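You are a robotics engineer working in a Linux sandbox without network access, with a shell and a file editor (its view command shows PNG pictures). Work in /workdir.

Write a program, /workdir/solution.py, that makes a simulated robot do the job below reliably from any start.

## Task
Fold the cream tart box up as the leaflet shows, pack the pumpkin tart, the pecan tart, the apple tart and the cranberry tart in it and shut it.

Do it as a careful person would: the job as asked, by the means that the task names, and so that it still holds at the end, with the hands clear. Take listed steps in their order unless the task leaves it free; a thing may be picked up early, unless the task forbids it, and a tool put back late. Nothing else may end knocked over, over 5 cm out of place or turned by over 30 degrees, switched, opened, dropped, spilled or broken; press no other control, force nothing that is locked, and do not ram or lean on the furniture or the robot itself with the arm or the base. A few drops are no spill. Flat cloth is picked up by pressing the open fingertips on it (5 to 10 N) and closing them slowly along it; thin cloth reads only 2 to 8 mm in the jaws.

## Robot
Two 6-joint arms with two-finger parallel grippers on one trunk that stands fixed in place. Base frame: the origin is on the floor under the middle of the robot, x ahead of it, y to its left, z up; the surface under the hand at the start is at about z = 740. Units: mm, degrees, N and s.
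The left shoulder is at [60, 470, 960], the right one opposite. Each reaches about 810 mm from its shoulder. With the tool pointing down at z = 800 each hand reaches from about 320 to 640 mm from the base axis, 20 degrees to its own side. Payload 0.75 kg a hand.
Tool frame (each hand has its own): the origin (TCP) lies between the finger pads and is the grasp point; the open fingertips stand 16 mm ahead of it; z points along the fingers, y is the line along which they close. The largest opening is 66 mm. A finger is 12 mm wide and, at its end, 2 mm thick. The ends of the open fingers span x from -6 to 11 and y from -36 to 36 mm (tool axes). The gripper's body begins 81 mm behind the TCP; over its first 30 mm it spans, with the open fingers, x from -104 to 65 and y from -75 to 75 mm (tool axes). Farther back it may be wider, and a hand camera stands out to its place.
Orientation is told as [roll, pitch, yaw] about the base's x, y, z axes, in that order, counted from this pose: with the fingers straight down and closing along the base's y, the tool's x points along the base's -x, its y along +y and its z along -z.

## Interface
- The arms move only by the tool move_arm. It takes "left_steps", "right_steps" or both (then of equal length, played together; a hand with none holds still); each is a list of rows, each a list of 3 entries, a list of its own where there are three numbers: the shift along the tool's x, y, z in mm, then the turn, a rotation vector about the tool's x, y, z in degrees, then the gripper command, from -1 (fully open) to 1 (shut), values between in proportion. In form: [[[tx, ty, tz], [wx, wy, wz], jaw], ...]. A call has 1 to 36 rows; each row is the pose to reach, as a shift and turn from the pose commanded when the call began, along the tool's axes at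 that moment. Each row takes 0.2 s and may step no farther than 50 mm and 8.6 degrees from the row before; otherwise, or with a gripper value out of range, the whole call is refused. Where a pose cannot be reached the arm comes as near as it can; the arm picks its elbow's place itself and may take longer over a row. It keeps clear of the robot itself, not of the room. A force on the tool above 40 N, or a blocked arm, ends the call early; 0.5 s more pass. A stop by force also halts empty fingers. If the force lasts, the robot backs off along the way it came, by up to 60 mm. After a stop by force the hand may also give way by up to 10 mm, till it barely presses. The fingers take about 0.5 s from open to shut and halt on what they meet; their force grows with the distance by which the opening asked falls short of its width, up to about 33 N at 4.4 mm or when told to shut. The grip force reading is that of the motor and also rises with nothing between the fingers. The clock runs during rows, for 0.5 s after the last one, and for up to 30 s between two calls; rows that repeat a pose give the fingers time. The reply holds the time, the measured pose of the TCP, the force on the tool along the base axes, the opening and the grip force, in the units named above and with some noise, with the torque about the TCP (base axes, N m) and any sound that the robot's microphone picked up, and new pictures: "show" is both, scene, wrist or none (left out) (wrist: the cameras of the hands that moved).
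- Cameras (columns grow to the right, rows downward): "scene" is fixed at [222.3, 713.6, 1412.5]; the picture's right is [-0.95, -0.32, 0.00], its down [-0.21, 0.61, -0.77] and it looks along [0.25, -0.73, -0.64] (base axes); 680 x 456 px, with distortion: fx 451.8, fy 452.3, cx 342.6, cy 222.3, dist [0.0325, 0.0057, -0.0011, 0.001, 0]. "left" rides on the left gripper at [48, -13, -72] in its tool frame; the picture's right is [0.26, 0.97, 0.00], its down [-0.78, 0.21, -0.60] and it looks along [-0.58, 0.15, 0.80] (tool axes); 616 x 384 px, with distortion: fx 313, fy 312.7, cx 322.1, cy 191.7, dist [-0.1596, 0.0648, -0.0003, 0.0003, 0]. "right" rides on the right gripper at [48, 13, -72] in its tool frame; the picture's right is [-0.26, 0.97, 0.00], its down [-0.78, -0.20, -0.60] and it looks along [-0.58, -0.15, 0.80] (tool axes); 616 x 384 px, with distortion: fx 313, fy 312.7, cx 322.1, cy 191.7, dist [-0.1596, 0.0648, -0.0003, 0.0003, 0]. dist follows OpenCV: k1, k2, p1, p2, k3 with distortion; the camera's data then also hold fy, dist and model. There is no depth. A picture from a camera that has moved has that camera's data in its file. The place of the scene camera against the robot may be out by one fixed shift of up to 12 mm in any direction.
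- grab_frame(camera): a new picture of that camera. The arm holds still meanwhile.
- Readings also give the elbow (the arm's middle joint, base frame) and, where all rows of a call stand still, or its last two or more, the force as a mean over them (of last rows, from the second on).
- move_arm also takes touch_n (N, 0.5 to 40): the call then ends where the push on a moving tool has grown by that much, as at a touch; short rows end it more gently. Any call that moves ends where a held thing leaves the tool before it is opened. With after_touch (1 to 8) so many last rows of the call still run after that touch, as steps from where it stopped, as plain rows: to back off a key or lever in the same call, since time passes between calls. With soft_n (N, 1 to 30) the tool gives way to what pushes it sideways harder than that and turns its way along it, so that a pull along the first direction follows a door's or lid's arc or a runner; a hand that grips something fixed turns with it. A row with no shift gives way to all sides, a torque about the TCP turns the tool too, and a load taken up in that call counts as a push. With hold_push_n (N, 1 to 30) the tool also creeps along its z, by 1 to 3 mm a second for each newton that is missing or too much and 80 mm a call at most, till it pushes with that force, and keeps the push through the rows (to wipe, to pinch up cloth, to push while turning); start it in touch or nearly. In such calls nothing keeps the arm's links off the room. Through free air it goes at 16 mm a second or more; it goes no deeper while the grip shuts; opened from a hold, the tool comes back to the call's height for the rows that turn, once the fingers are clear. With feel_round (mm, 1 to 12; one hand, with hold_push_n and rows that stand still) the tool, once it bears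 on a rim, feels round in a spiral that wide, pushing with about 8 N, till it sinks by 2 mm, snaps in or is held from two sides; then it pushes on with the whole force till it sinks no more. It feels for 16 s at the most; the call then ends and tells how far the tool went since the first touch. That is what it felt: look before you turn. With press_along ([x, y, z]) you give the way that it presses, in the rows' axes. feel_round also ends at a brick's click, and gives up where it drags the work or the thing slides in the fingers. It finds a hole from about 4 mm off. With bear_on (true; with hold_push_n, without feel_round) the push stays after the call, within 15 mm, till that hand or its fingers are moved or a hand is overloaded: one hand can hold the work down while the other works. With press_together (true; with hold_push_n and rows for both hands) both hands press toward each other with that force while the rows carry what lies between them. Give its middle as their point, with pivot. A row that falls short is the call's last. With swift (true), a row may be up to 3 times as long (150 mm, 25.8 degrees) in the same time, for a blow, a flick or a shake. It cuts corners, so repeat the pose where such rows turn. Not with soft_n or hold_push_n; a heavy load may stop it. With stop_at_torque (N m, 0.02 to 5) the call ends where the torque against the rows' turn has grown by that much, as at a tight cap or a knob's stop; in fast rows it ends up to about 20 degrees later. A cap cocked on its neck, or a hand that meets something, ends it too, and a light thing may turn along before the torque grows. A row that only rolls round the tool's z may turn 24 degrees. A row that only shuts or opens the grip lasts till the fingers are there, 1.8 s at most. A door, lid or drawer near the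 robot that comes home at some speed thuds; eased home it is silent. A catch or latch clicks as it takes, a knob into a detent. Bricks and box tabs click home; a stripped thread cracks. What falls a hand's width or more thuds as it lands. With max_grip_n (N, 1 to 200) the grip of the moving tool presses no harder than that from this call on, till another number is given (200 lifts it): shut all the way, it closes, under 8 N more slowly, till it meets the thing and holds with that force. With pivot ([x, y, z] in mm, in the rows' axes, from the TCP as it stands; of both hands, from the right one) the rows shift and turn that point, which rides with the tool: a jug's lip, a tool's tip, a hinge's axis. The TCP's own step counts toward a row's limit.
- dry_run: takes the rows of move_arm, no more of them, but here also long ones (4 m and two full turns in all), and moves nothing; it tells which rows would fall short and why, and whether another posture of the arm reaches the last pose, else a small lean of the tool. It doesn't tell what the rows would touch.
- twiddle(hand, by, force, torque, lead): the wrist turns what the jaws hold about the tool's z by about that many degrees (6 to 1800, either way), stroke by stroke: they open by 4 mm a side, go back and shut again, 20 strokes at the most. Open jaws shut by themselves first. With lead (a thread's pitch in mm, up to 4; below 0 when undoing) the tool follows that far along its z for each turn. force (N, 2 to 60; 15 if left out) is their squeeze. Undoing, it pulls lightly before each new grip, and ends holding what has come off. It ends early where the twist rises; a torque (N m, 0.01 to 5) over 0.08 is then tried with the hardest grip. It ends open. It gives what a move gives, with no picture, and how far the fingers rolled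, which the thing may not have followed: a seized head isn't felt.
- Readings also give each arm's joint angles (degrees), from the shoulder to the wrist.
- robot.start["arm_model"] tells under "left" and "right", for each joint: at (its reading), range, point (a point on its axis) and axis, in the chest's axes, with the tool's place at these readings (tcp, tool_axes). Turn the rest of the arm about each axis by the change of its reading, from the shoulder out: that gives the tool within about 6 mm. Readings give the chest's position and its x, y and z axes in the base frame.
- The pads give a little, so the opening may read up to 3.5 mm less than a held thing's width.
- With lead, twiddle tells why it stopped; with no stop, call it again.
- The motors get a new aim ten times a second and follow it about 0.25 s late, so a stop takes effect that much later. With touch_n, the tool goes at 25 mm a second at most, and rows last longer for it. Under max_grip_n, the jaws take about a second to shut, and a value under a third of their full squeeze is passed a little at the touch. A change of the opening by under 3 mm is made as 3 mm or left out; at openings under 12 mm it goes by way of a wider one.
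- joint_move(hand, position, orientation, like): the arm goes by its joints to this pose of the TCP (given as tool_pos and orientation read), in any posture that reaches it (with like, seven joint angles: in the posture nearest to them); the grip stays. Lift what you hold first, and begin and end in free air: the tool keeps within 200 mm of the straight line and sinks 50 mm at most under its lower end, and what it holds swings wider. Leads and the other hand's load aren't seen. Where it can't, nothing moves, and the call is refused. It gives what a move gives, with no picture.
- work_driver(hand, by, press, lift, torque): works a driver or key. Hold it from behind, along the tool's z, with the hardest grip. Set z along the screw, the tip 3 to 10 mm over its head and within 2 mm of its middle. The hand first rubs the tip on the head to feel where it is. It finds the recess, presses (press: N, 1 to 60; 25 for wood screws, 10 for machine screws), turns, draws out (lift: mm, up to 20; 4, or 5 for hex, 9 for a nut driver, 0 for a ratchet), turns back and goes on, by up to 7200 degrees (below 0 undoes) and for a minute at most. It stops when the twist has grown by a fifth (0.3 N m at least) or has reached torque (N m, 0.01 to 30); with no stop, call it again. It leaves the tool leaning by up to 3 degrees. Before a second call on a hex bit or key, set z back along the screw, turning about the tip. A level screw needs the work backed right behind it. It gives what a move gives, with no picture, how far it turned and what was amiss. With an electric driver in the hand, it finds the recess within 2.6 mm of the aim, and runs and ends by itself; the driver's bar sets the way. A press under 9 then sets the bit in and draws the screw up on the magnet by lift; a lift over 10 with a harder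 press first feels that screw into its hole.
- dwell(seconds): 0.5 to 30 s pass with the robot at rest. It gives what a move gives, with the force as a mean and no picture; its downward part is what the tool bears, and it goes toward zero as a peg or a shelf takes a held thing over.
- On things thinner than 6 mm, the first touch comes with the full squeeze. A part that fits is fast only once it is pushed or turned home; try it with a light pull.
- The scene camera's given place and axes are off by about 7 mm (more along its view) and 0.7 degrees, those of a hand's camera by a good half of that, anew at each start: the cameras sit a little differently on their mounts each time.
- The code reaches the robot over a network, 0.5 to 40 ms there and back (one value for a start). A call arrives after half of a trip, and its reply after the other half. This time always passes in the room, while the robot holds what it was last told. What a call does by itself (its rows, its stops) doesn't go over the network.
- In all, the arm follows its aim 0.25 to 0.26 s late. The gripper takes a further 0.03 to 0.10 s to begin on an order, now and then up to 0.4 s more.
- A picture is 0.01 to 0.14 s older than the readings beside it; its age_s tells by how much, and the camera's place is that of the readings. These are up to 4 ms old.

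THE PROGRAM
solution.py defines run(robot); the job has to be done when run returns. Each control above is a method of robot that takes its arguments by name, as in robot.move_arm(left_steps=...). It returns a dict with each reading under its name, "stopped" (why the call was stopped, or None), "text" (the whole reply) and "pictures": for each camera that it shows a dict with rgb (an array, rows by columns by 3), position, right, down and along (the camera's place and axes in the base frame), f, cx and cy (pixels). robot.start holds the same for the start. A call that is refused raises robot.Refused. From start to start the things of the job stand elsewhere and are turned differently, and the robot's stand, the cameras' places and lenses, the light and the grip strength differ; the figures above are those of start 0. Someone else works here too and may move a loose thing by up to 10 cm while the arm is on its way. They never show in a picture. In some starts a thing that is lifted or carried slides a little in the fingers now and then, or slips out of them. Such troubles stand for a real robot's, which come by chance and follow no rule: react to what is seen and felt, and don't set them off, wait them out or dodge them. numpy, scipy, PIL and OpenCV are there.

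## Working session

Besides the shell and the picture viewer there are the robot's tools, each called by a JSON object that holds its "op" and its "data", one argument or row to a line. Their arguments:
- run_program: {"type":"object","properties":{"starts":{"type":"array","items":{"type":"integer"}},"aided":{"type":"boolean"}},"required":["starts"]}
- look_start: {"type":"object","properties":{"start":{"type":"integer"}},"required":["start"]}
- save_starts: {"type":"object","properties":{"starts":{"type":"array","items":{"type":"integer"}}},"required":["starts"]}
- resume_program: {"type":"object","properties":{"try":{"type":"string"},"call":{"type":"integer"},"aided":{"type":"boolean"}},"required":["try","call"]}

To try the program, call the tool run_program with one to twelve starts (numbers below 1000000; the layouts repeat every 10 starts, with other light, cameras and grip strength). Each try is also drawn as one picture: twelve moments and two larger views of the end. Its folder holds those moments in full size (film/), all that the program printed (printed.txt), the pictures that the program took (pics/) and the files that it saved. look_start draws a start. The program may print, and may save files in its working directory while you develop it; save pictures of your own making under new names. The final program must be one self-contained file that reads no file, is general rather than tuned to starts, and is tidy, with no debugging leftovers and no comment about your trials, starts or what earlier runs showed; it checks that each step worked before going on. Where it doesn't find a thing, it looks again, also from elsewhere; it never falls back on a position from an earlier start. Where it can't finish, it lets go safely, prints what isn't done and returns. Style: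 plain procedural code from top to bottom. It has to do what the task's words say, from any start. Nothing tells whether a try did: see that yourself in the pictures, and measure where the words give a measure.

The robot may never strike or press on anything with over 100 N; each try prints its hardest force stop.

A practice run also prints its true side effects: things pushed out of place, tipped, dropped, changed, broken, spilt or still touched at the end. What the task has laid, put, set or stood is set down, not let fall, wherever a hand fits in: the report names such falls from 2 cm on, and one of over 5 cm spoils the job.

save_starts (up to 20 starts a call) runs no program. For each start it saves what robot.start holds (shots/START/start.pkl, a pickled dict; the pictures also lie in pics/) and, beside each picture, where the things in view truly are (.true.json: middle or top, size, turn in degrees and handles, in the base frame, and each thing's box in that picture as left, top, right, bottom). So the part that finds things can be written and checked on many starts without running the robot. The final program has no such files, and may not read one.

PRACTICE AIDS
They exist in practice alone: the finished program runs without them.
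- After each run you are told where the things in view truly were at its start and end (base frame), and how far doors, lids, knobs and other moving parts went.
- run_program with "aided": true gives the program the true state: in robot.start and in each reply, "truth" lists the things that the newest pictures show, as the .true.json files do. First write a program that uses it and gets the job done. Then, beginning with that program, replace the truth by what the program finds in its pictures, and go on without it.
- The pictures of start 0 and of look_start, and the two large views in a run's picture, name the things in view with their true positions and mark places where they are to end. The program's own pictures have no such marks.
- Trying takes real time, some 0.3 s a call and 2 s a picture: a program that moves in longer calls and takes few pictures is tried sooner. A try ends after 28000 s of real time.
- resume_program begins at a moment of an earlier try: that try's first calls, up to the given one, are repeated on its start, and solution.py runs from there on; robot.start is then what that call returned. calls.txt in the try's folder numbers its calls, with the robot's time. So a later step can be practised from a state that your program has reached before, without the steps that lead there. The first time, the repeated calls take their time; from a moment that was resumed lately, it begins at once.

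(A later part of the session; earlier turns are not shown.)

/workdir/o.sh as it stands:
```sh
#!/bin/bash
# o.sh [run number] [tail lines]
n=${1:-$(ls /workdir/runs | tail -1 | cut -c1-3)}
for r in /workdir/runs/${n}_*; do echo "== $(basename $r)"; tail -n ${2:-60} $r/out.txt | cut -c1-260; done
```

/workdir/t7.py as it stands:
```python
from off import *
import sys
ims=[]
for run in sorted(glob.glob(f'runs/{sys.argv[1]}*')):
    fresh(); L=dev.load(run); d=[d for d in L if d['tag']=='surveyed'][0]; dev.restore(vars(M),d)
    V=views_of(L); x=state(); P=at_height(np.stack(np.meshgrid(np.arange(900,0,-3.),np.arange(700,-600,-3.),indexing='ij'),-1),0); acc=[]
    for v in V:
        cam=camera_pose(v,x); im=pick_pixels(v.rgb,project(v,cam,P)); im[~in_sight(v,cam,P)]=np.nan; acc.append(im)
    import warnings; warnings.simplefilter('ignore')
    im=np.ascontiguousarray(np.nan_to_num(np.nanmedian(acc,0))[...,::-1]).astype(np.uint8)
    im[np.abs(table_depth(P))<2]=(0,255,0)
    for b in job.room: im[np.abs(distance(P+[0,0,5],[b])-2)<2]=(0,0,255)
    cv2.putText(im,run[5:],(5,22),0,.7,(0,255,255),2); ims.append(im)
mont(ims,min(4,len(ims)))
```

View /workdir/v/a.png

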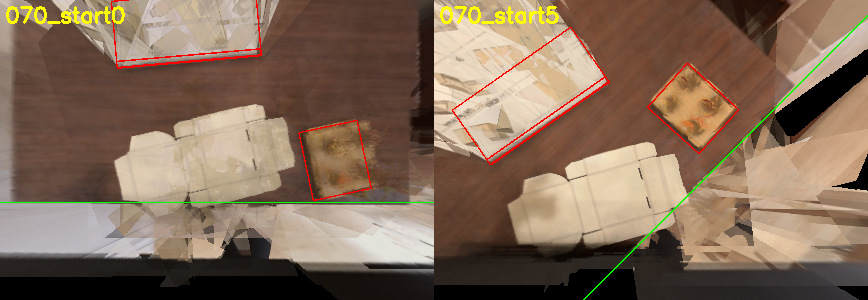

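{"op": "run_program", "data": {
  "starts": [1,2,3,4,6,7,8,9],
  "aided": true
}}

```text
start 1: the program ran to its end; ended at 87 s after 77 calls; force stops 0; side effects: none; picture: runs/071_start1/film.png
truly, at the start (base frame, mm): cream tart box middle [472.0, 46.0, 741.0], turned -2.0 degrees; pumpkin tart middle [427.0, -244.0, 762.0], turned -94.0 degrees; cream tart box inside top [472.0, 47.0, 743.0], turned -2.0 degrees; pecan tart middle [422.0, -330.0, 762.0], turned -54.0 degrees; apple tart middle [523.0, -250.0, 762.0], turned -14.0 degrees; cranberry tart middle [517.0, -336.0, 762.0], turned 26.0 degrees; serving board middle [472.0, -290.0, 746.0], turned -94.0 degrees; cream tart box inner wall middle [465.0, -119.0, 741.0], turned to -0.0 degrees (shut 90.0, open 0.0); cream tart box left front ear middle [361.0, -58.0, 741.0], turned to -0.0 degrees (shut 90.0, open 0.0); cream tart box left side middle [364.0, 50.0, 741.0], turned to -0.0 degrees (shut 90.0, open 0.0); cream tart box wall top middle [466.0, -91.0, 741.0], turned to -0.0 degrees (shut 90.0, open 0.0); cream tart box front wall middle [467.0, -62.0, 741.0], turned to -0.0 degrees (shut 90.0, open 0.0); cream tart box left back ear middle [369.0, 156.0, 741.0], turned to 0.0 degrees (shut 90.0, open 0.0); cream tart box right front ear middle [574.0, -66.0, 741.0], turned to -0.0 degrees (shut 90.0, open 0.0); cream tart box back wall middle [476.0, 153.0, 741.0], turned to -0.0 degrees (shut 90.0, open 0.0); cream tart box left lid wing middle [383.0, 262.0, 741.0], turned to 0.0 degrees (shut 90.0, open 0.0)
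truly, at the end (base frame, mm): cream tart box middle [472.0, 46.0, 741.0], turned -2.0 degrees; pumpkin tart middle [427.0, -244.0, 762.0], turned -94.0 degrees; cream tart box inside top [472.0, 47.0, 743.0], turned -2.0 degrees; pecan tart middle [422.0, -330.0, 762.0], turned -54.0 degrees; apple tart middle [523.0, -250.0, 762.0], turned -14.0 degrees; cranberry tart middle [517.0, -336.0, 762.0], turned 26.0 degrees; cream tart box left lid wing middle [383.0, 262.0, 741.0], turned to 0.0 degrees (shut 90.0, open 0.0); serving board middle [472.0, -290.0, 746.0], turned -94.0 degrees; cream tart box lid flap middle [483.0, 352.0, 741.0], turned to 0.0 degrees (shut 90.0, open 0.0); cream tart box lid middle [480.0, 255.0, 741.0], turned to 0.0 degrees (shut 90.0, open 0.0); cream tart box left back ear middle [369.0, 156.0, 741.0], turned to 0.0 degrees (shut 90.0, open 0.0); cream tart box back wall middle [476.0, 153.0, 741.0], turned to -0.0 degrees (shut 90.0, open 0.0); cream tart box inner wall middle [465.0, -119.0, 741.0], turned to -0.0 degrees (shut 90.0, open 0.0); cream tart box right lid wing middle [576.0, 254.0, 741.0], turned to 0.0 degrees (shut 90.0, open 0.0); cream tart box left front ear middle [361.0, -58.0, 741.0], turned to -0.0 degrees (shut 90.0, open 0.0); cream tart box wall top middle [466.0, -91.0, 741.0], turned to -0.0 degrees (shut 90.0, open 0.0)
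truly, parts that move: cream tart box inner wall turns from 90 (shut) to 0 (open) degrees: -0 at the start, -0 to -0 on the way, -0 at the end; cream tart box left front ear turns from 90 (shut) to 0 (open) degrees: -0 at the start, -0 to -0 on the way, -0 at the end; cream tart box left side turns from 90 (shut) to 0 (open) degrees: -0 at the start, -0 to -0 on the way, -0 at the end; cream tart box wall top turns from 90 (shut) to 0 (open) degrees: -0 at the start, -0 to -0 on the way, -0 at the end; cream tart box front wall turns from 90 (shut) to 0 (open) degrees: -0 at the start, -0 to -0 on the way, -0 at the end; cream tart box left back ear turns from 90 (shut) to 0 (open) degrees: 0 at the start, 0 to 0 on the way, 0 at the end; cream tart box right front ear turns from 90 (shut) to 0 (open) degrees: -0 at the start, -0 to -0 on the way, -0 at the end; cream tart box back wall turns from 90 (shut) to 0 (open) degrees: -0 at the start, -0 to -0 on the way, -0 at the end

start 2: the program ran to its end; ended at 84 s after 70 calls; force stops 0; side effects: none; picture: runs/071_start2/film.png
truly, at the start (base frame, mm): cream tart box middle [482.0, 13.0, 741.0], turned 14.0 degrees; pumpkin tart middle [403.0, -270.0, 762.0], turned -68.0 degrees; cream tart box inside top [482.0, 15.0, 743.0], turned 14.0 degrees; pecan tart middle [436.0, -350.0, 762.0], turned -28.0 degrees; apple tart middle [492.0, -234.0, 762.0], turned 12.0 degrees; cranberry tart middle [524.0, -313.0, 762.0], turned 52.0 degrees; serving board middle [464.0, -292.0, 746.0], turned -68.0 degrees; cream tart box left side middle [379.0, -14.0, 741.0], turned to -0.0 degrees (shut 90.0, open 0.0); cream tart box left back ear middle [352.0, 90.0, 741.0], turned to 0.0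 degrees (shut 90.0, open 0.0); cream tart box inner wall middle [523.0, -146.0, 741.0], turned to -0.0 degrees (shut 90.0, open 0.0); cream tart box left front ear middle [405.0, -118.0, 741.0], turned to -0.0 degrees (shut 90.0, open 0.0); cream tart box wall top middle [516.0, -119.0, 741.0], turned to -0.0 degrees (shut 90.0, open 0.0); cream tart box left lid wing middle [336.0, 195.0, 741.0], turned to 0.0 degrees (shut 90.0, open 0.0); cream tart box back wall middle [456.0, 117.0, 741.0], turned to -0.0 degrees (shut 90.0, open 0.0); cream tart box front wall middle [509.0, -91.0, 741.0], turned to -0.0 degrees (shut 90.0, open 0.0); cream tart box lid middle [430.0, 216.0, 741.0], turned to 0.0 degrees (shut 90.0, open 0.0)
truly, at the end (base frame, mm): cream tart box middle [482.0, 13.0, 741.0], turned 14.0 degrees; pumpkin tart middle [403.0, -270.0, 762.0], turned -68.0 degrees; cream tart box inside top [482.0, 15.0, 743.0], turned 14.0 degrees; pecan tart middle [436.0, -350.0, 762.0], turned -28.0 degrees; apple tart middle [492.0, -234.0, 762.0], turned 12.0 degrees; cranberry tart middle [524.0, -313.0, 762.0], turned 52.0 degrees; cream tart box lid flap middle [406.0, 310.0, 741.0], turned to 0.0 degrees (shut 90.0, open 0.0); serving board middle [464.0, -292.0, 746.0], turned -68.0 degrees; cream tart box left lid wing middle [336.0, 195.0, 741.0], turned to 0.0 degrees (shut 90.0, open 0.0); cream tart box lid middle [430.0, 216.0, 741.0], turned to 0.0 degrees (shut 90.0, open 0.0); cream tart box right lid wing middle [523.0, 243.0, 741.0], turned to 0.0 degrees (shut 90.0, open 0.0); cream tart box left front ear middle [405.0, -118.0, 741.0], turned to -0.0 degrees (shut 90.0, open 0.0); cream tart box left back ear middle [352.0, 90.0, 741.0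], turned to 0.0 degrees (shut 90.0, open 0.0); cream tart box back wall middle [456.0, 117.0, 741.0], turned to -0.0 degrees (shut 90.0, open 0.0); cream tart box inner wall middle [523.0, -146.0, 741.0], turned to -0.0 degrees (shut 90.0, open 0.0); cream tart box wall top middle [516.0, -119.0, 741.0], turned to -0.0 degrees (shut 90.0, open 0.0)
truly, parts that move: cream tart box left side turns from 90 (shut) to 0 (open) degrees: -0 at the start, -0 to -0 on the way, -0 at the end; cream tart box left back ear turns from 90 (shut) to 0 (open) degrees: 0 at the start, 0 to 0 on the way, 0 at the end; cream tart box inner wall turns from 90 (shut) to 0 (open) degrees: -0 at the start, -0 to -0 on the way, -0 at the end; cream tart box left front ear turns from 90 (shut) to 0 (open) degrees: -0 at the start, -0 to -0 on the way, -0 at the end; cream tart box wall top turns from 90 (shut) to 0 (open) degrees: -0 at the start, -0 to -0 on the way, -0 at the end; cream tart box left lid wing turns from 90 (shut) to 0 (open) degrees: 0 at the start, 0 to 0 on the way, 0 at the end; cream tart box back wall turns from 90 (shut) to 0 (open) degrees: -0 at the start, -0 to -0 on the way, -0 at the end; cream tart box front wall turns from 90 (shut) to 0 (open) degrees: -0 at the start, -0 to -0 on the way, -0 at the end

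start 3: the program ran to its end; ended at 85 s after 70 calls; force stops 0; side effects: none; picture: runs/071_start3/film.png
truly, at the start (base frame, mm): cream tart box middle [424.0, 103.0, 741.0], turned 24.0 degrees; pumpkin tart middle [367.0, -231.0, 762.0], turned -102.0 degrees; cream tart box inside top [423.0, 105.0, 743.0], turned 24.0 degrees; pecan tart middle [349.0, -315.0, 762.0], turned -62.0 degrees; apple tart middle [461.0, -252.0, 762.0], turned -22.0 degrees; cranberry tart middle [442.0, -336.0, 762.0], turned 18.0 degrees; cream tart box left side middle [326.0, 59.0, 741.0], turned to -0.0 degrees (shut 90.0, open 0.0); cream tart box left front ear middle [371.0, -39.0, 741.0], turned to -0.0 degrees (shut 90.0, open 0.0); cream tart box front wall middle [468.0, 5.0, 741.0], turned to -0.0 degrees (shut 90.0, open 0.0); cream tart box wall top middle [480.0, -21.0, 741.0], turned to -0.0 degrees (shut 90.0, open 0.0); cream tart box inner wall middle [492.0, -47.0, 741.0], turned to -0.0 degrees (shut 90.0, open 0.0); cream tart box left back ear middle [282.0, 156.0, 741.0], turned to 0.0 degrees (shut 90.0, open 0.0); cream tart box back wall middle [379.0, 201.0, 741.0], turned to -0.0 degrees (shut 90.0, open 0.0); cream tart box right side middle [521.0, 147.0, 741.0], turned to -0.0 degrees (shut 90.0, open 0.0); cream tart box right front ear middle [566.0, 50.0, 741.0], turned to -0.0 degrees (shut 90.0, open 0.0); serving board middle [405.0, -283.0, 746.0], turned -102.0 degrees
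truly, at the end (base frame, mm): cream tart box middle [424.0, 103.0, 741.0], turned 24.0 degrees; pumpkin tart middle [367.0, -231.0, 762.0], turned -102.0 degrees; cream tart box inside top [423.0, 105.0, 743.0], turned 24.0 degrees; pecan tart middle [349.0, -315.0, 762.0], turned -62.0 degrees; apple tart middle [461.0, -252.0, 762.0], turned -22.0 degrees; cranberry tart middle [442.0, -336.0, 762.0], turned 18.0 degrees; cream tart box lid flap middle [297.0, 382.0, 741.0], turned to 0.0 degrees (shut 90.0, open 0.0); cream tart box lid middle [337.0, 294.0, 741.0], turned to 0.0 degrees (shut 90.0, open 0.0); serving board middle [405.0, -283.0, 746.0], turned -102.0 degrees; cream tart box right lid wing middle [424.0, 337.0, 741.0], turned to 0.0 degrees (shut 90.0, open 0.0); cream tart box left lid wing middle [248.0, 256.0, 741.0], turned to 0.0 degrees (shut 90.0, open 0.0); cream tart box back wall middle [379.0, 201.0, 741.0], turned to -0.0 degrees (shut 90.0, open 0.0); cream tart box right back ear middle [477.0, 245.0, 741.0], turned to 0.0 degrees (shut 90.0, open 0.0); cream tart box left back ear middle [282.0, 156.0, 741.0], turned to 0.0 degrees (shut 90.0, open 0.0); cream tart box right side middle [521.0, 147.0, 741.0], turned to -0.0 degrees (shut 90.0, open 0.0); cream tart box left side middle [326.0, 59.0, 741.0], turned to -0.0 degrees (shut 90.0, open 0.0)
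truly, parts that move: cream tart box left side turns from 90 (shut) to 0 (open) degrees: -0 at the start, -0 to -0 on the way, -0 at the end; cream tart box left front ear turns from 90 (shut) to 0 (open) degrees: -0 at the start, -0 to -0 on the way, -0 at the end; cream tart box front wall turns from 90 (shut) to 0 (open) degrees: -0 at the start, -0 to -0 on the way, -0 at the end; cream tart box wall top turns from 90 (shut) to 0 (open) degrees: -0 at the start, -0 to -0 on the way, -0 at the end; cream tart box inner wall turns from 90 (shut) to 0 (open) degrees: -0 at the start, -0 to -0 on the way, -0 at the end; cream tart box left back ear turns from 90 (shut) to 0 (open) degrees: 0 at the start, 0 to 0 on the way, 0 at the end; cream tart box back wall turns from 90 (shut) to 0 (open) degrees: -0 at the start, -0 to -0 on the way, -0 at the end; cream tart box right side turns from 90 (shut) to 0 (open) degrees: -0 at the start, -0 to -0 on the way, -0 at the end

start 4: the program ran to its end; ended at 86 s after 70 calls; force stops 0; side effects: none; picture: runs/071_start4/film.png
truly, at the start (base frame, mm): cream tart box middle [465.0, 39.0, 741.0], turned 0.0 degrees; pumpkin tart middle [364.0, -298.0, 762.0], turned -77.0 degrees; cream tart box inside top [465.0, 40.0, 743.0], turned 0.0 degrees; pecan tart middle [382.0, -382.0, 762.0], turned -37.0 degrees; apple tart middle [457.0, -277.0, 762.0], turned 3.0 degrees; cranberry tart middle [476.0, -361.0, 762.0], turned 43.0 degrees; cream tart box left front ear middle [357.0, -68.0, 741.0], turned to -0.0 degrees (shut 90.0, open 0.0); cream tart box left side middle [357.0, 40.0, 741.0], turned to -0.0 degrees (shut 90.0, open 0.0); serving board middle [420.0, -329.0, 746.0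], turned -77.0 degrees; cream tart box front wall middle [464.0, -69.0, 741.0], turned to -0.0 degrees (shut 90.0, open 0.0); cream tart box left back ear middle [358.0, 146.0, 741.0], turned to 0.0 degrees (shut 90.0, open 0.0); cream tart box wall top middle [463.0, -97.0, 741.0], turned to -0.0 degrees (shut 90.0, open 0.0); cream tart box inner wall middle [463.0, -126.0, 741.0], turned to -0.0 degrees (shut 90.0, open 0.0); cream tart box back wall middle [465.0, 146.0, 741.0], turned to -0.0 degrees (shut 90.0, open 0.0); cream tart box right front ear middle [571.0, -70.0, 741.0], turned to -0.0 degrees (shut 90.0, open 0.0); cream tart box left lid wing middle [370.0, 252.0, 741.0], turned to 0.0 degrees (shut 90.0, open 0.0)
truly, at the end (base frame, mm): cream tart box middle [465.0, 39.0, 741.0], turned 0.0 degrees; pumpkin tart middle [364.0, -298.0, 762.0], turned -77.0 degrees; cream tart box inside top [465.0, 40.0, 743.0], turned 0.0 degrees; pecan tart middle [382.0, -382.0, 762.0], turned -37.0 degrees; apple tart middle [457.0, -277.0, 762.0], turned 3.0 degrees; cranberry tart middle [476.0, -361.0, 762.0], turned 43.0 degrees; serving board middle [420.0, -329.0, 746.0], turned -77.0 degrees; cream tart box left lid wing middle [370.0, 252.0, 741.0], turned to 0.0 degrees (shut 90.0, open 0.0); cream tart box lid flap middle [467.0, 345.0, 741.0], turned to 0.0 degrees (shut 90.0, open 0.0); cream tart box lid middle [466.0, 248.0, 741.0], turned to 0.0 degrees (shut 90.0, open 0.0); cream tart box left back ear middle [358.0, 146.0, 741.0], turned to 0.0 degrees (shut 90.0, open 0.0); cream tart box back wall middle [465.0, 146.0, 741.0], turned to -0.0 degrees (shut 90.0, open 0.0); cream tart box right lid wing middle [563.0, 250.0, 741.0],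 turned to 0.0 degrees (shut 90.0, open 0.0); cream tart box inner wall middle [463.0, -126.0, 741.0], turned to -0.0 degrees (shut 90.0, open 0.0); cream tart box left front ear middle [357.0, -68.0, 741.0], turned to -0.0 degrees (shut 90.0, open 0.0); cream tart box wall top middle [463.0, -97.0, 741.0], turned to -0.0 degrees (shut 90.0, open 0.0)
truly, parts that move: cream tart box left front ear turns from 90 (shut) to 0 (open) degrees: -0 at the start, -0 to -0 on the way, -0 at the end; cream tart box left side turns from 90 (shut) to 0 (open) degrees: -0 at the start, -0 to -0 on the way, -0 at the end; cream tart box front wall turns from 90 (shut) to 0 (open) degrees: -0 at the start, -0 to -0 on the way, -0 at the end; cream tart box left back ear turns from 90 (shut) to 0 (open) degrees: 0 at the start, 0 to 0 on the way, 0 at the end; cream tart box wall top turns from 90 (shut) to 0 (open) degrees: -0 at the start, -0 to -0 on the way, -0 at the end; cream tart box inner wall turns from 90 (shut) to 0 (open) degrees: -0 at the start, -0 to -0 on the way, -0 at the end; cream tart box back wall turns from 90 (shut) to 0 (open) degrees: -0 at the start, -0 to -0 on the way, -0 at the end; cream tart box right front ear turns from 90 (shut) to 0 (open) degrees: -0 at the start, -0 to -0 on the way, -0 at the end

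start 6: the program ran to its end; ended at 85 s after 70 calls; force stops 0; side effects: none; picture: runs/071_start6/film.png
truly, at the start (base frame, mm): cream tart box middle [419.0, 138.0, 741.0], turned 62.0 degrees; pumpkin tart middle [526.0, -133.0, 762.0], turned -38.0 degrees; cream tart box inside top [418.0, 139.0, 743.0], turned 62.0 degrees; pecan tart middle [594.0, -185.0, 762.0], turned 2.0 degrees; apple tart middle [585.0, -57.0, 762.0], turned 42.0 degrees; cranberry tart middle [653.0, -109.0, 762.0], turned 82.0 degrees; cream tart box back wall middle [325.0, 188.0, 741.0], turned to -0.0 degrees (shut 90.0, open 0.0); cream tart box right side middle [470.0, 233.0, 741.0], turned to -0.0 degrees (shut 90.0, open 0.0); cream tart box right back ear middle [375.0, 283.0, 741.0], turned to 0.0 degrees (shut 90.0, open 0.0); cream tart box left side middle [369.0, 43.0, 741.0], turned to -0.0 degrees (shut 90.0, open 0.0); cream tart box left back ear middle [275.0, 94.0, 741.0], turned to 0.0 degrees (shut 90.0, open 0.0); cream tart box front wall middle [514.0, 88.0, 741.0], turned to -0.0 degrees (shut 90.0, open 0.0); cream tart box lid middle [234.0, 236.0, 741.0], turned to 0.0 degrees (shut 90.0, open 0.0); cream tart box right front ear middle [564.0, 182.0, 741.0], turned to -0.0 degrees (shut 90.0, open 0.0); cream tart box wall top middle [539.0, 74.0, 741.0], turned to -0.0 degrees (shut 90.0, open 0.0); cream tart box right lid wing middle [277.0, 323.0, 741.0], turned to 0.0 degrees (shut 90.0, open 0.0)
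truly, at the end (base frame, mm): cream tart box middle [419.0, 138.0, 741.0], turned 62.0 degrees; pumpkin tart middle [526.0, -133.0, 762.0], turned -38.0 degrees; cream tart box inside top [418.0, 139.0, 743.0], turned 62.0 degrees; pecan tart middle [594.0, -185.0, 762.0], turned 2.0 degrees; apple tart middle [585.0, -57.0, 762.0], turned 42.0 degrees; cranberry tart middle [653.0, -109.0, 762.0], turned 82.0 degrees; cream tart box right lid wing middle [277.0, 323.0, 741.0], turned to 0.0 degrees (shut 90.0, open 0.0); cream tart box right back ear middle [375.0, 283.0, 741.0], turned to 0.0 degrees (shut 90.0, open 0.0); cream tart box lid middle [234.0, 236.0, 741.0], turned to 0.0 degrees (shut 90.0, open 0.0); cream tart box back wall middle [325.0, 188.0, 741.0], turned to -0.0 degrees (shut 90.0, open 0.0); cream tart box right side middle [470.0, 233.0, 741.0], turned to -0.0 degrees (shut 90.0, open 0.0); cream tart box lid flap middle [148.0, 282.0, 741.0], turned to 0.0 degrees (shut 90.0, open 0.0); box leaflet middle [607.0, 453.0, 873.0], turned -49.0 degrees; cream tart box left lid wing middle [186.0, 152.0, 741.0], turned to 0.0 degrees (shut 90.0, open 0.0); cream tart box left back ear middle [275.0, 94.0, 741.0], turned to 0.0 degrees (shut 90.0, open 0.0); cream tart box right front ear middle [564.0, 182.0, 741.0], turned to -0.0 degrees (shut 90.0, open 0.0)
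truly, parts that move: cream tart box back wall turns from 90 (shut) to 0 (open) degrees: -0 at the start, -0 to -0 on the way, -0 at the end; cream tart box right side turns from 90 (shut) to 0 (open) degrees: -0 at the start, -0 to -0 on the way, -0 at the end; cream tart box right back ear turns from 90 (shut) to 0 (open) degrees: 0 at the start, 0 to 0 on the way, 0 at the end; cream tart box left side turns from 90 (shut) to 0 (open) degrees: -0 at the start, -0 to -0 on the way, -0 at the end; cream tart box left back ear turns from 90 (shut) to 0 (open) degrees: 0 at the start, 0 to 0 on the way, 0 at the end; cream tart box front wall turns from 90 (shut) to 0 (open) degrees: -0 at the start, -0 to -0 on the way, -0 at the end; cream tart box lid turns from 90 (shut) to 0 (open) degrees: 0 at the start, 0 to 0 on the way, 0 at the end; cream tart box right front ear turns from 90 (shut) to 0 (open) degrees: -0 at the start, -0 to -0 on the way, -0 at the end

start 7: the program ran to its end; ended at 88 s after 70 calls; force stops 0; side effects: none; picture: runs/071_start7/film.png
truly, at the start (base frame, mm): cream tart box middle [403.0, 24.0, 741.0], turned -10.0 degrees; pumpkin tart middle [439.0, -222.0, 762.0], turned -102.0 degrees; cream tart box inside top [404.0, 26.0, 743.0], turned -10.0 degrees; pecan tart middle [421.0, -306.0, 762.0], turned -62.0 degrees; apple tart middle [533.0, -242.0, 762.0], turned -22.0 degrees; cranberry tart middle [515.0, -326.0, 762.0], turned 18.0 degrees; cream tart box left side middle [298.0, 42.0, 741.0], turned to -0.0 degrees (shut 90.0, open 0.0); cream tart box left back ear middle [316.0, 147.0, 741.0], turned to 0.0 degrees (shut 90.0, open 0.0); cream tart box back wall middle [421.0, 130.0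, 741.0], turned to -0.0 degrees (shut 90.0, open 0.0); cream tart box left front ear middle [280.0, -64.0, 741.0], turned to -0.0 degrees (shut 90.0, open 0.0); cream tart box front wall middle [385.0, -82.0, 741.0], turned to -0.0 degrees (shut 90.0, open 0.0); cream tart box wall top middle [380.0, -110.0, 741.0], turned to -0.0 degrees (shut 90.0, open 0.0); cream tart box right side middle [509.0, 6.0, 741.0], turned to -0.0 degrees (shut 90.0, open 0.0); cream tart box left lid wing middle [344.0, 250.0, 741.0], turned to 0.0 degrees (shut 90.0, open 0.0); cream tart box right back ear middle [527.0, 111.0, 741.0], turned to 0.0 degrees (shut 90.0, open 0.0); cream tart box lid middle [438.0, 230.0, 741.0], turned to 0.0 degrees (shut 90.0, open 0.0)
truly, at the end (base frame, mm): cream tart box middle [403.0, 24.0, 741.0], turned -10.0 degrees; pumpkin tart middle [439.0, -222.0, 762.0], turned -102.0 degrees; cream tart box inside top [404.0, 26.0, 743.0], turned -10.0 degrees; pecan tart middle [421.0, -306.0, 762.0], turned -62.0 degrees; apple tart middle [533.0, -242.0, 762.0], turned -22.0 degrees; cranberry tart middle [515.0, -326.0, 762.0], turned 18.0 degrees; cream tart box left lid wing middle [344.0, 250.0, 741.0], turned to 0.0 degrees (shut 90.0, open 0.0); cream tart box lid flap middle [455.0, 326.0, 741.0], turned to 0.0 degrees (shut 90.0, open 0.0); serving board middle [477.0, -274.0, 746.0], turned -102.0 degrees; cream tart box lid middle [438.0, 230.0, 741.0], turned to 0.0 degrees (shut 90.0, open 0.0); cream tart box left back ear middle [316.0, 147.0, 741.0], turned to 0.0 degrees (shut 90.0, open 0.0); cream tart box inner wall middle [376.0, -138.0, 741.0], turned to -0.0 degrees (shut 90.0, open 0.0); cream tart box back wall middle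 [421.0, 130.0, 741.0], turned to -0.0 degrees (shut 90.0, open 0.0); cream tart box wall top middle [380.0, -110.0, 741.0], turned to -0.0 degrees (shut 90.0, open 0.0); cream tart box right lid wing middle [534.0, 217.0, 741.0], turned to 0.0 degrees (shut 90.0, open 0.0); cream tart box front wall middle [385.0, -82.0, 741.0], turned to -0.0 degrees (shut 90.0, open 0.0)
truly, parts that move: cream tart box left side turns from 90 (shut) to 0 (open) degrees: -0 at the start, -0 to -0 on the way, -0 at the end; cream tart box left back ear turns from 90 (shut) to 0 (open) degrees: 0 at the start, 0 to 0 on the way, 0 at the end; cream tart box back wall turns from 90 (shut) to 0 (open) degrees: -0 at the start, -0 to -0 on the way, -0 at the end; cream tart box left front ear turns from 90 (shut) to 0 (open) degrees: -0 at the start, -0 to -0 on the way, -0 at the end; cream tart box front wall turns from 90 (shut) to 0 (open) degrees: -0 at the start, -0 to -0 on the way, -0 at the end; cream tart box wall top turns from 90 (shut) to 0 (open) degrees: -0 at the start, -0 to -0 on the way, -0 at the end; cream tart box right side turns from 90 (shut) to 0 (open) degrees: -0 at the start, -0 to -0 on the way, -0 at the end; cream tart box left lid wing turns from 90 (shut) to 0 (open) degrees: 0 at the start, 0 to 0 on the way, 0 at the end

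start 8: the program ran to its end; ended at 85 s after 70 calls; force stops 0; side effects: none; picture: runs/071_start8/film.png
truly, at the start (base frame, mm): cream tart box middle [424.0, 154.0, 741.0], turned 67.0 degrees; pumpkin tart middle [530.0, -94.0, 762.0], turned -49.0 degrees; cream tart box inside top [422.0, 155.0, 743.0], turned 67.0 degrees; pecan tart middle [587.0, -159.0, 762.0], turned -9.0 degrees; apple tart middle [602.0, -31.0, 762.0], turned 31.0 degrees; cranberry tart middle [659.0, -95.0, 762.0], turned 71.0 degrees; cream tart box left front ear middle [482.0, 14.0, 741.0], turned to -0.0 degrees (shut 90.0, open 0.0); cream tart box left side middle [383.0, 55.0, 741.0], turned to -0.0 degrees (shut 90.0, open 0.0); serving board middle [595.0, -95.0, 746.0], turned -49.0 degrees; cream tart box back wall middle [325.0, 195.0, 741.0], turned to -0.0 degrees (shut 90.0, open 0.0); cream tart box left back ear middle [284.0, 96.0, 741.0], turned to 0.0 degrees (shut 90.0, open 0.0); cream tart box lid middle [230.0, 235.0, 741.0], turned to 0.0 degrees (shut 90.0, open 0.0); cream tart box left lid wing middle [190.0, 147.0, 741.0], turned to 0.0 degrees (shut 90.0, open 0.0); cream tart box right back ear middle [366.0, 294.0, 741.0], turned to 0.0 degrees (shut 90.0, open 0.0); cream tart box right side middle [465.0, 253.0, 741.0], turned to -0.0 degrees (shut 90.0, open 0.0); cream tart box right lid wing middle [264.0, 325.0, 741.0], turned to 0.0 degrees (shut 90.0, open 0.0)
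truly, at the end (base frame, mm): cream tart box middle [424.0, 154.0, 741.0], turned 67.0 degrees; pumpkin tart middle [530.0, -94.0, 762.0], turned -49.0 degrees; cream tart box inside top [422.0, 155.0, 743.0], turned 67.0 degrees; pecan tart middle [587.0, -159.0, 762.0], turned -9.0 degrees; apple tart middle [602.0, -31.0, 762.0], turned 31.0 degrees; cranberry tart middle [659.0, -95.0, 762.0], turned 71.0 degrees; cream tart box right back ear middle [366.0, 294.0, 741.0], turned to 0.0 degrees (shut 90.0, open 0.0); cream tart box right lid wing middle [264.0, 325.0, 741.0], turned to 0.0 degrees (shut 90.0, open 0.0); cream tart box lid middle [230.0, 235.0, 741.0], turned to 0.0 degrees (shut 90.0, open 0.0); cream tart box back wall middle [325.0, 195.0, 741.0], turned to -0.0 degrees (shut 90.0, open 0.0); cream tart box right side middle [465.0, 253.0, 741.0], turned to -0.0 degrees (shut 90.0, open 0.0); cream tart box lid flap middle [140.0, 272.0, 741.0], turned to 0.0 degrees (shut 90.0, open 0.0); box leaflet middle [626.0, 359.0, 873.0], turned -55.0 degrees; cream tart box left lid wing middle [190.0, 147.0, 741.0], turned to 0.0 degrees (shut 90.0, open 0.0); cream tart box left back ear middle [284.0, 96.0, 741.0], turned to 0.0 degrees (shut 90.0, open 0.0); cream tart box right front ear middle [564.0, 212.0, 741.0], turned to -0.0 degrees (shut 90.0, open 0.0)
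truly, parts that move: cream tart box left front ear turns from 90 (shut) to 0 (open) degrees: -0 at the start, -0 to -0 on the way, -0 at the end; cream tart box left side turns from 90 (shut) to 0 (open) degrees: -0 at the start, -0 to -0 on the way, -0 at the end; cream tart box back wall turns from 90 (shut) to 0 (open) degrees: -0 at the start, -0 to -0 on the way, -0 at the end; cream tart box left back ear turns from 90 (shut) to 0 (open) degrees: 0 at the start, 0 to 0 on the way, 0 at the end; cream tart box lid turns from 90 (shut) to 0 (open) degrees: 0 at the start, 0 to 0 on the way, 0 at the end; cream tart box left lid wing turns from 90 (shut) to 0 (open) degrees: 0 at the start, 0 to 0 on the way, 0 at the end; cream tart box right back ear turns from 90 (shut) to 0 (open) degrees: 0 at the start, 0 to 0 on the way, 0 at the end; cream tart box right side turns from 90 (shut) to 0 (open) degrees: -0 at the start, -0 to -0 on the way, -0 at the end

start 9: the program ran to its end; ended at 87 s after 70 calls; force stops 0; side effects: none; picture: runs/071_start9/film.png
truly, at the start (base frame, mm): cream tart box middle [448.0, 55.0, 741.0], turned 19.0 degrees; pumpkin tart middle [365.0, -245.0, 762.0], turned -96.0 degrees; cream tart box inside top [447.0, 57.0, 743.0], turned 19.0 degrees; pecan tart middle [356.0, -330.0, 762.0], turned -56.0 degrees; apple tart middle [460.0, -255.0, 762.0], turned -16.0 degrees; cranberry tart middle [451.0, -340.0, 762.0], turned 24.0 degrees; cream tart box left side middle [347.0, 20.0, 741.0], turned to -0.0 degrees (shut 90.0, open 0.0); serving board middle [408.0, -292.0, 746.0], turned -96.0 degrees; cream tart box left back ear middle [311.0, 121.0, 741.0], turned to 0.0 degrees (shut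 90.0, open 0.0); cream tart box left front ear middle [383.0, -82.0, 741.0], turned to -0.0 degrees (shut 90.0, open 0.0); cream tart box back wall middle [412.0, 157.0, 741.0], turned to -0.0 degrees (shut 90.0, open 0.0); cream tart box left lid wing middle [286.0, 224.0, 741.0], turned to 0.0 degrees (shut 90.0, open 0.0); cream tart box front wall middle [483.0, -46.0, 741.0], turned to -0.0 degrees (shut 90.0, open 0.0); cream tart box wall top middle [493.0, -73.0, 741.0], turned to -0.0 degrees (shut 90.0, open 0.0); cream tart box inner wall middle [502.0, -100.0, 741.0], turned to -0.0 degrees (shut 90.0, open 0.0); cream tart box lid middle [378.0, 253.0, 741.0], turned to 0.0 degrees (shut 90.0, open 0.0)
truly, at the end (base frame, mm): cream tart box middle [448.0, 55.0, 741.0], turned 19.0 degrees; pumpkin tart middle [365.0, -245.0, 762.0], turned -96.0 degrees; cream tart box inside top [447.0, 57.0, 743.0], turned 19.0 degrees; pecan tart middle [356.0, -330.0, 762.0], turned -56.0 degrees; apple tart middle [460.0, -255.0, 762.0], turned -16.0 degrees; cranberry tart middle [451.0, -340.0, 762.0], turned 24.0 degrees; cream tart box lid flap middle [346.0, 345.0, 741.0], turned to 0.0 degrees (shut 90.0, open 0.0); serving board middle [408.0, -292.0, 746.0], turned -96.0 degrees; cream tart box lid middle [378.0, 253.0, 741.0], turned to 0.0 degrees (shut 90.0, open 0.0); cream tart box left lid wing middle [286.0, 224.0, 741.0], turned to 0.0 degrees (shut 90.0, open 0.0); cream tart box right lid wing middle [468.0, 288.0, 741.0], turned to 0.0 degrees (shut 90.0, open 0.0); cream tart box back wall middle [412.0, 157.0, 741.0], turned to -0.0 degrees (shut 90.0, open 0.0); cream tart box left back ear middle [311.0, 121.0, 741.0], turned to 0.0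 degrees (shut 90.0, open 0.0); cream tart box right back ear middle [513.0, 192.0, 741.0], turned to 0.0 degrees (shut 90.0, open 0.0); cream tart box left front ear middle [383.0, -82.0, 741.0], turned to -0.0 degrees (shut 90.0, open 0.0); cream tart box inner wall middle [502.0, -100.0, 741.0], turned to -0.0 degrees (shut 90.0, open 0.0)
truly, parts that move: cream tart box left side turns from 90 (shut) to 0 (open) degrees: -0 at the start, -0 to -0 on the way, -0 at the end; cream tart box left back ear turns from 90 (shut) to 0 (open) degrees: 0 at the start, 0 to 0 on the way, 0 at the end; cream tart box left front ear turns from 90 (shut) to 0 (open) degrees: -0 at the start, -0 to -0 on the way, -0 at the end; cream tart box back wall turns from 90 (shut) to 0 (open) degrees: -0 at the start, -0 to -0 on the way, -0 at the end; cream tart box left lid wing turns from 90 (shut) to 0 (open) degrees: 0 at the start, 0 to 0 on the way, 0 at the end; cream tart box front wall turns from 90 (shut) to 0 (open) degrees: -0 at the start, -0 to -0 on the way, -0 at the end; cream tart box wall top turns from 90 (shut) to 0 (open) degrees: -0 at the start, -0 to -0 on the way, -0 at the end; cream tart box inner wall turns from 90 (shut) to 0 (open) degrees: -0 at the start, -0 to -0 on the way, -0 at the end
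```

```bash
cd /workdir; ./o.sh; python t7.py 071
```

```text
== 071_start1
pose [472.7  40.2  -2.7] [472.0, 46.0, 741.0] -2.0
board [ 474. -292.   87.] [472.0, -290.0, 746.0] -94.0
edge [1.0, -0.02, 0.0] 282.0 leaflet [700.8  92.  872.3]
left [ 0.1  0.2 -0.3  1.2 -1.   1.1] [ 0.1 -0.2 -0. ] [-0.9  2.7  2.1 -0.1  0.   0. ]
right [ 0.5  0.1 -0.2 -2.7  1.2  3. ] [ 0.5  0.4 -0.8] [ 5.1  0.4  3.  -0.3 -0.  -0. ]
calls 77 robot s 86.6 real s 149 cpu 16 01:03:17
== 071_start2
pose [484.2   1.7  13.6] [482.0, 13.0, 741.0] 14.0
board [ 462. -304.  -69.] [464.0, -292.0, 746.0] -68.0
edge [1.0, -0.02, 0.0] 282.0 leaflet [736.5 -87.8 872.3]
left [-0.2 -0.1  0.   3.9 -1.7  2.9] [3.3 0.2 1. ] [-3.7  3.6  3.4  0.3  0.   0. ]
right [ 0.9  0.   0.3 -5.5  0.1 -1.7] [-3.7 -0.2 -1.1] [-2.2 -0.1  1.6  0.3 -0.1 -0. ]
calls 70 robot s 83.8 real s 147 cpu 15 01:03:17
== 071_start3
pose [426.2 104.7  24.7] [424.0, 103.0, 741.0] 24.0
board [ 408. -280.   78.] [405.0, -283.0, 746.0] -102.0
edge [1.0, 0.0, 0.0] 240.0 leaflet [710.4 164.3 872.3]
left [-0.2  0.1  0.1 -0.7  0.9 -0.8] [ 4.  -0.2 -0.1] [-0.7  0.1 -2.8 -0.1 -0.1 -0.1]
right [ 1.   0.   0.3 -2.1 -3.1 -2.8] [-3.5  0.1  0.3] [4.9 5.  1.7 0.1 0.1 0. ]
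calls 70 robot s 85.0 real s 147 cpu 15 01:03:40
== 071_start4
pose [462.7  38.   -0.5] [465.0, 39.0, 741.0] 0.0
board [ 420. -328.  -78.] [420.0, -329.0, 746.0] -77.0
edge [1.0, 0.0, 0.0] 282.0 leaflet [768.5 139.8 872.3]
left [ 0.2  0.1  0.2 -1.   0.5 -2.3] [ 1.2 -1.   1. ] [-0.9 -2.6  2.   0.2 -0.1 -0. ]
right [ 0.4  0.  -0.1 -1.   0.6  2.9] [-0.3  0.9 -0. ] [-3.4  2.2  7.4  0.   0.1  0.2]
calls 70 robot s 86.5 real s 145 cpu 15 01:03:17
== 071_start6
pose [421.6 136.6  61.9] [419.0, 138.0, 741.0] 62.0
board [ 588. -124.  -36.] [590.0, -121.0, 746.0] -38.0
edge [0.73, 0.68, 0.0] 186.0 leaflet [594.2 437.5 872.3]
left [ 0.3  0.1 -0.3 -0.1  0.5  3.1] [ 2.9  0.1 -0.9] [-2.7  0.7  4.   0.1 -0.1 -0.1]
right [ 0.9 -0.1 -0.1 -2.4 -1.3 -2.9] [-2.1 -0.2 -1. ] [ 2.1  1.9 -2.8  0.5 -0.2 -0.2]
calls 70 robot s 85.0 real s 149 cpu 15 01:03:40
== 071_start7
pose [405.7  20.4  -9.9] [403.0, 24.0, 741.0] -10.0
board [ 474. -274.   78.] [477.0, -274.0, 746.0] -102.0
edge [1.0, 0.0, 0.0] 288.0 leaflet [723.7 128.3 872.3]
left [-0.2 -0.1 -0.2  1.8 -1.3  0.7] [-0.4  0.5 -1.4] [-1.4 -2.6  0.5  0.7  0.2  0.1]
right [-0.1  0.   0.3 -1.2 -0.1 -0.1] [ 0.1 -0.4 -0.1] [ 1.1 -4.8  2.8  0.5  0.1  0. ]
calls 70 robot s 87.5 real s 149 cpu 16 01:03:39
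== 071_start8
pose [425.4 154.1  67.5] [424.0, 154.0, 741.0] 67.0
board [594. -94. -48.] [595.0, -95.0, 746.0] -49.0
edge [0.72, 0.69, 0.0] 234.0 leaflet [616.  342.6 872.3]
left [-0.2 -0.   0.2  0.3  0.   0.4] [2.2 0.1 0.4] [-1.9 -1.1  0.8 -0.1 -0.   0. ]
right [ 0.4 -0.1 -0.  -0.5 -1.2  1.7] [-1.7 -0.1 -0.7] [ 1.5 -1.6 -0.3 -0.1  0.   0. ]
calls 70 robot s 84.7 real s 148 cpu 15 01:03:36
== 071_start9
pose [447.5  56.4  19.6] [448.0, 55.0, 741.0] 19.0
board [ 408. -286.   84.] [408.0, -292.0, 746.0] -96.0
edge [1.0, 0.0, 0.0] 276.0 leaflet [735.7 110.3 872.3]
left [ 0.2  0.2 -0.  -1.5  0.5  1.4] [-0.3 -1.5 -0.4] [ 4.4 -4.6 -5.6 -0.   0.  -0. ]
right [ 0.4  0.3 -0.3 -0.7  0.1 -2.7] [ 0.1  1.7 -0.6] [ 0.7 -3.8 -0.5  0.2  0.3  0.2]
calls 70 robot s 87.1 real s 149 cpu 15 01:03:17
```

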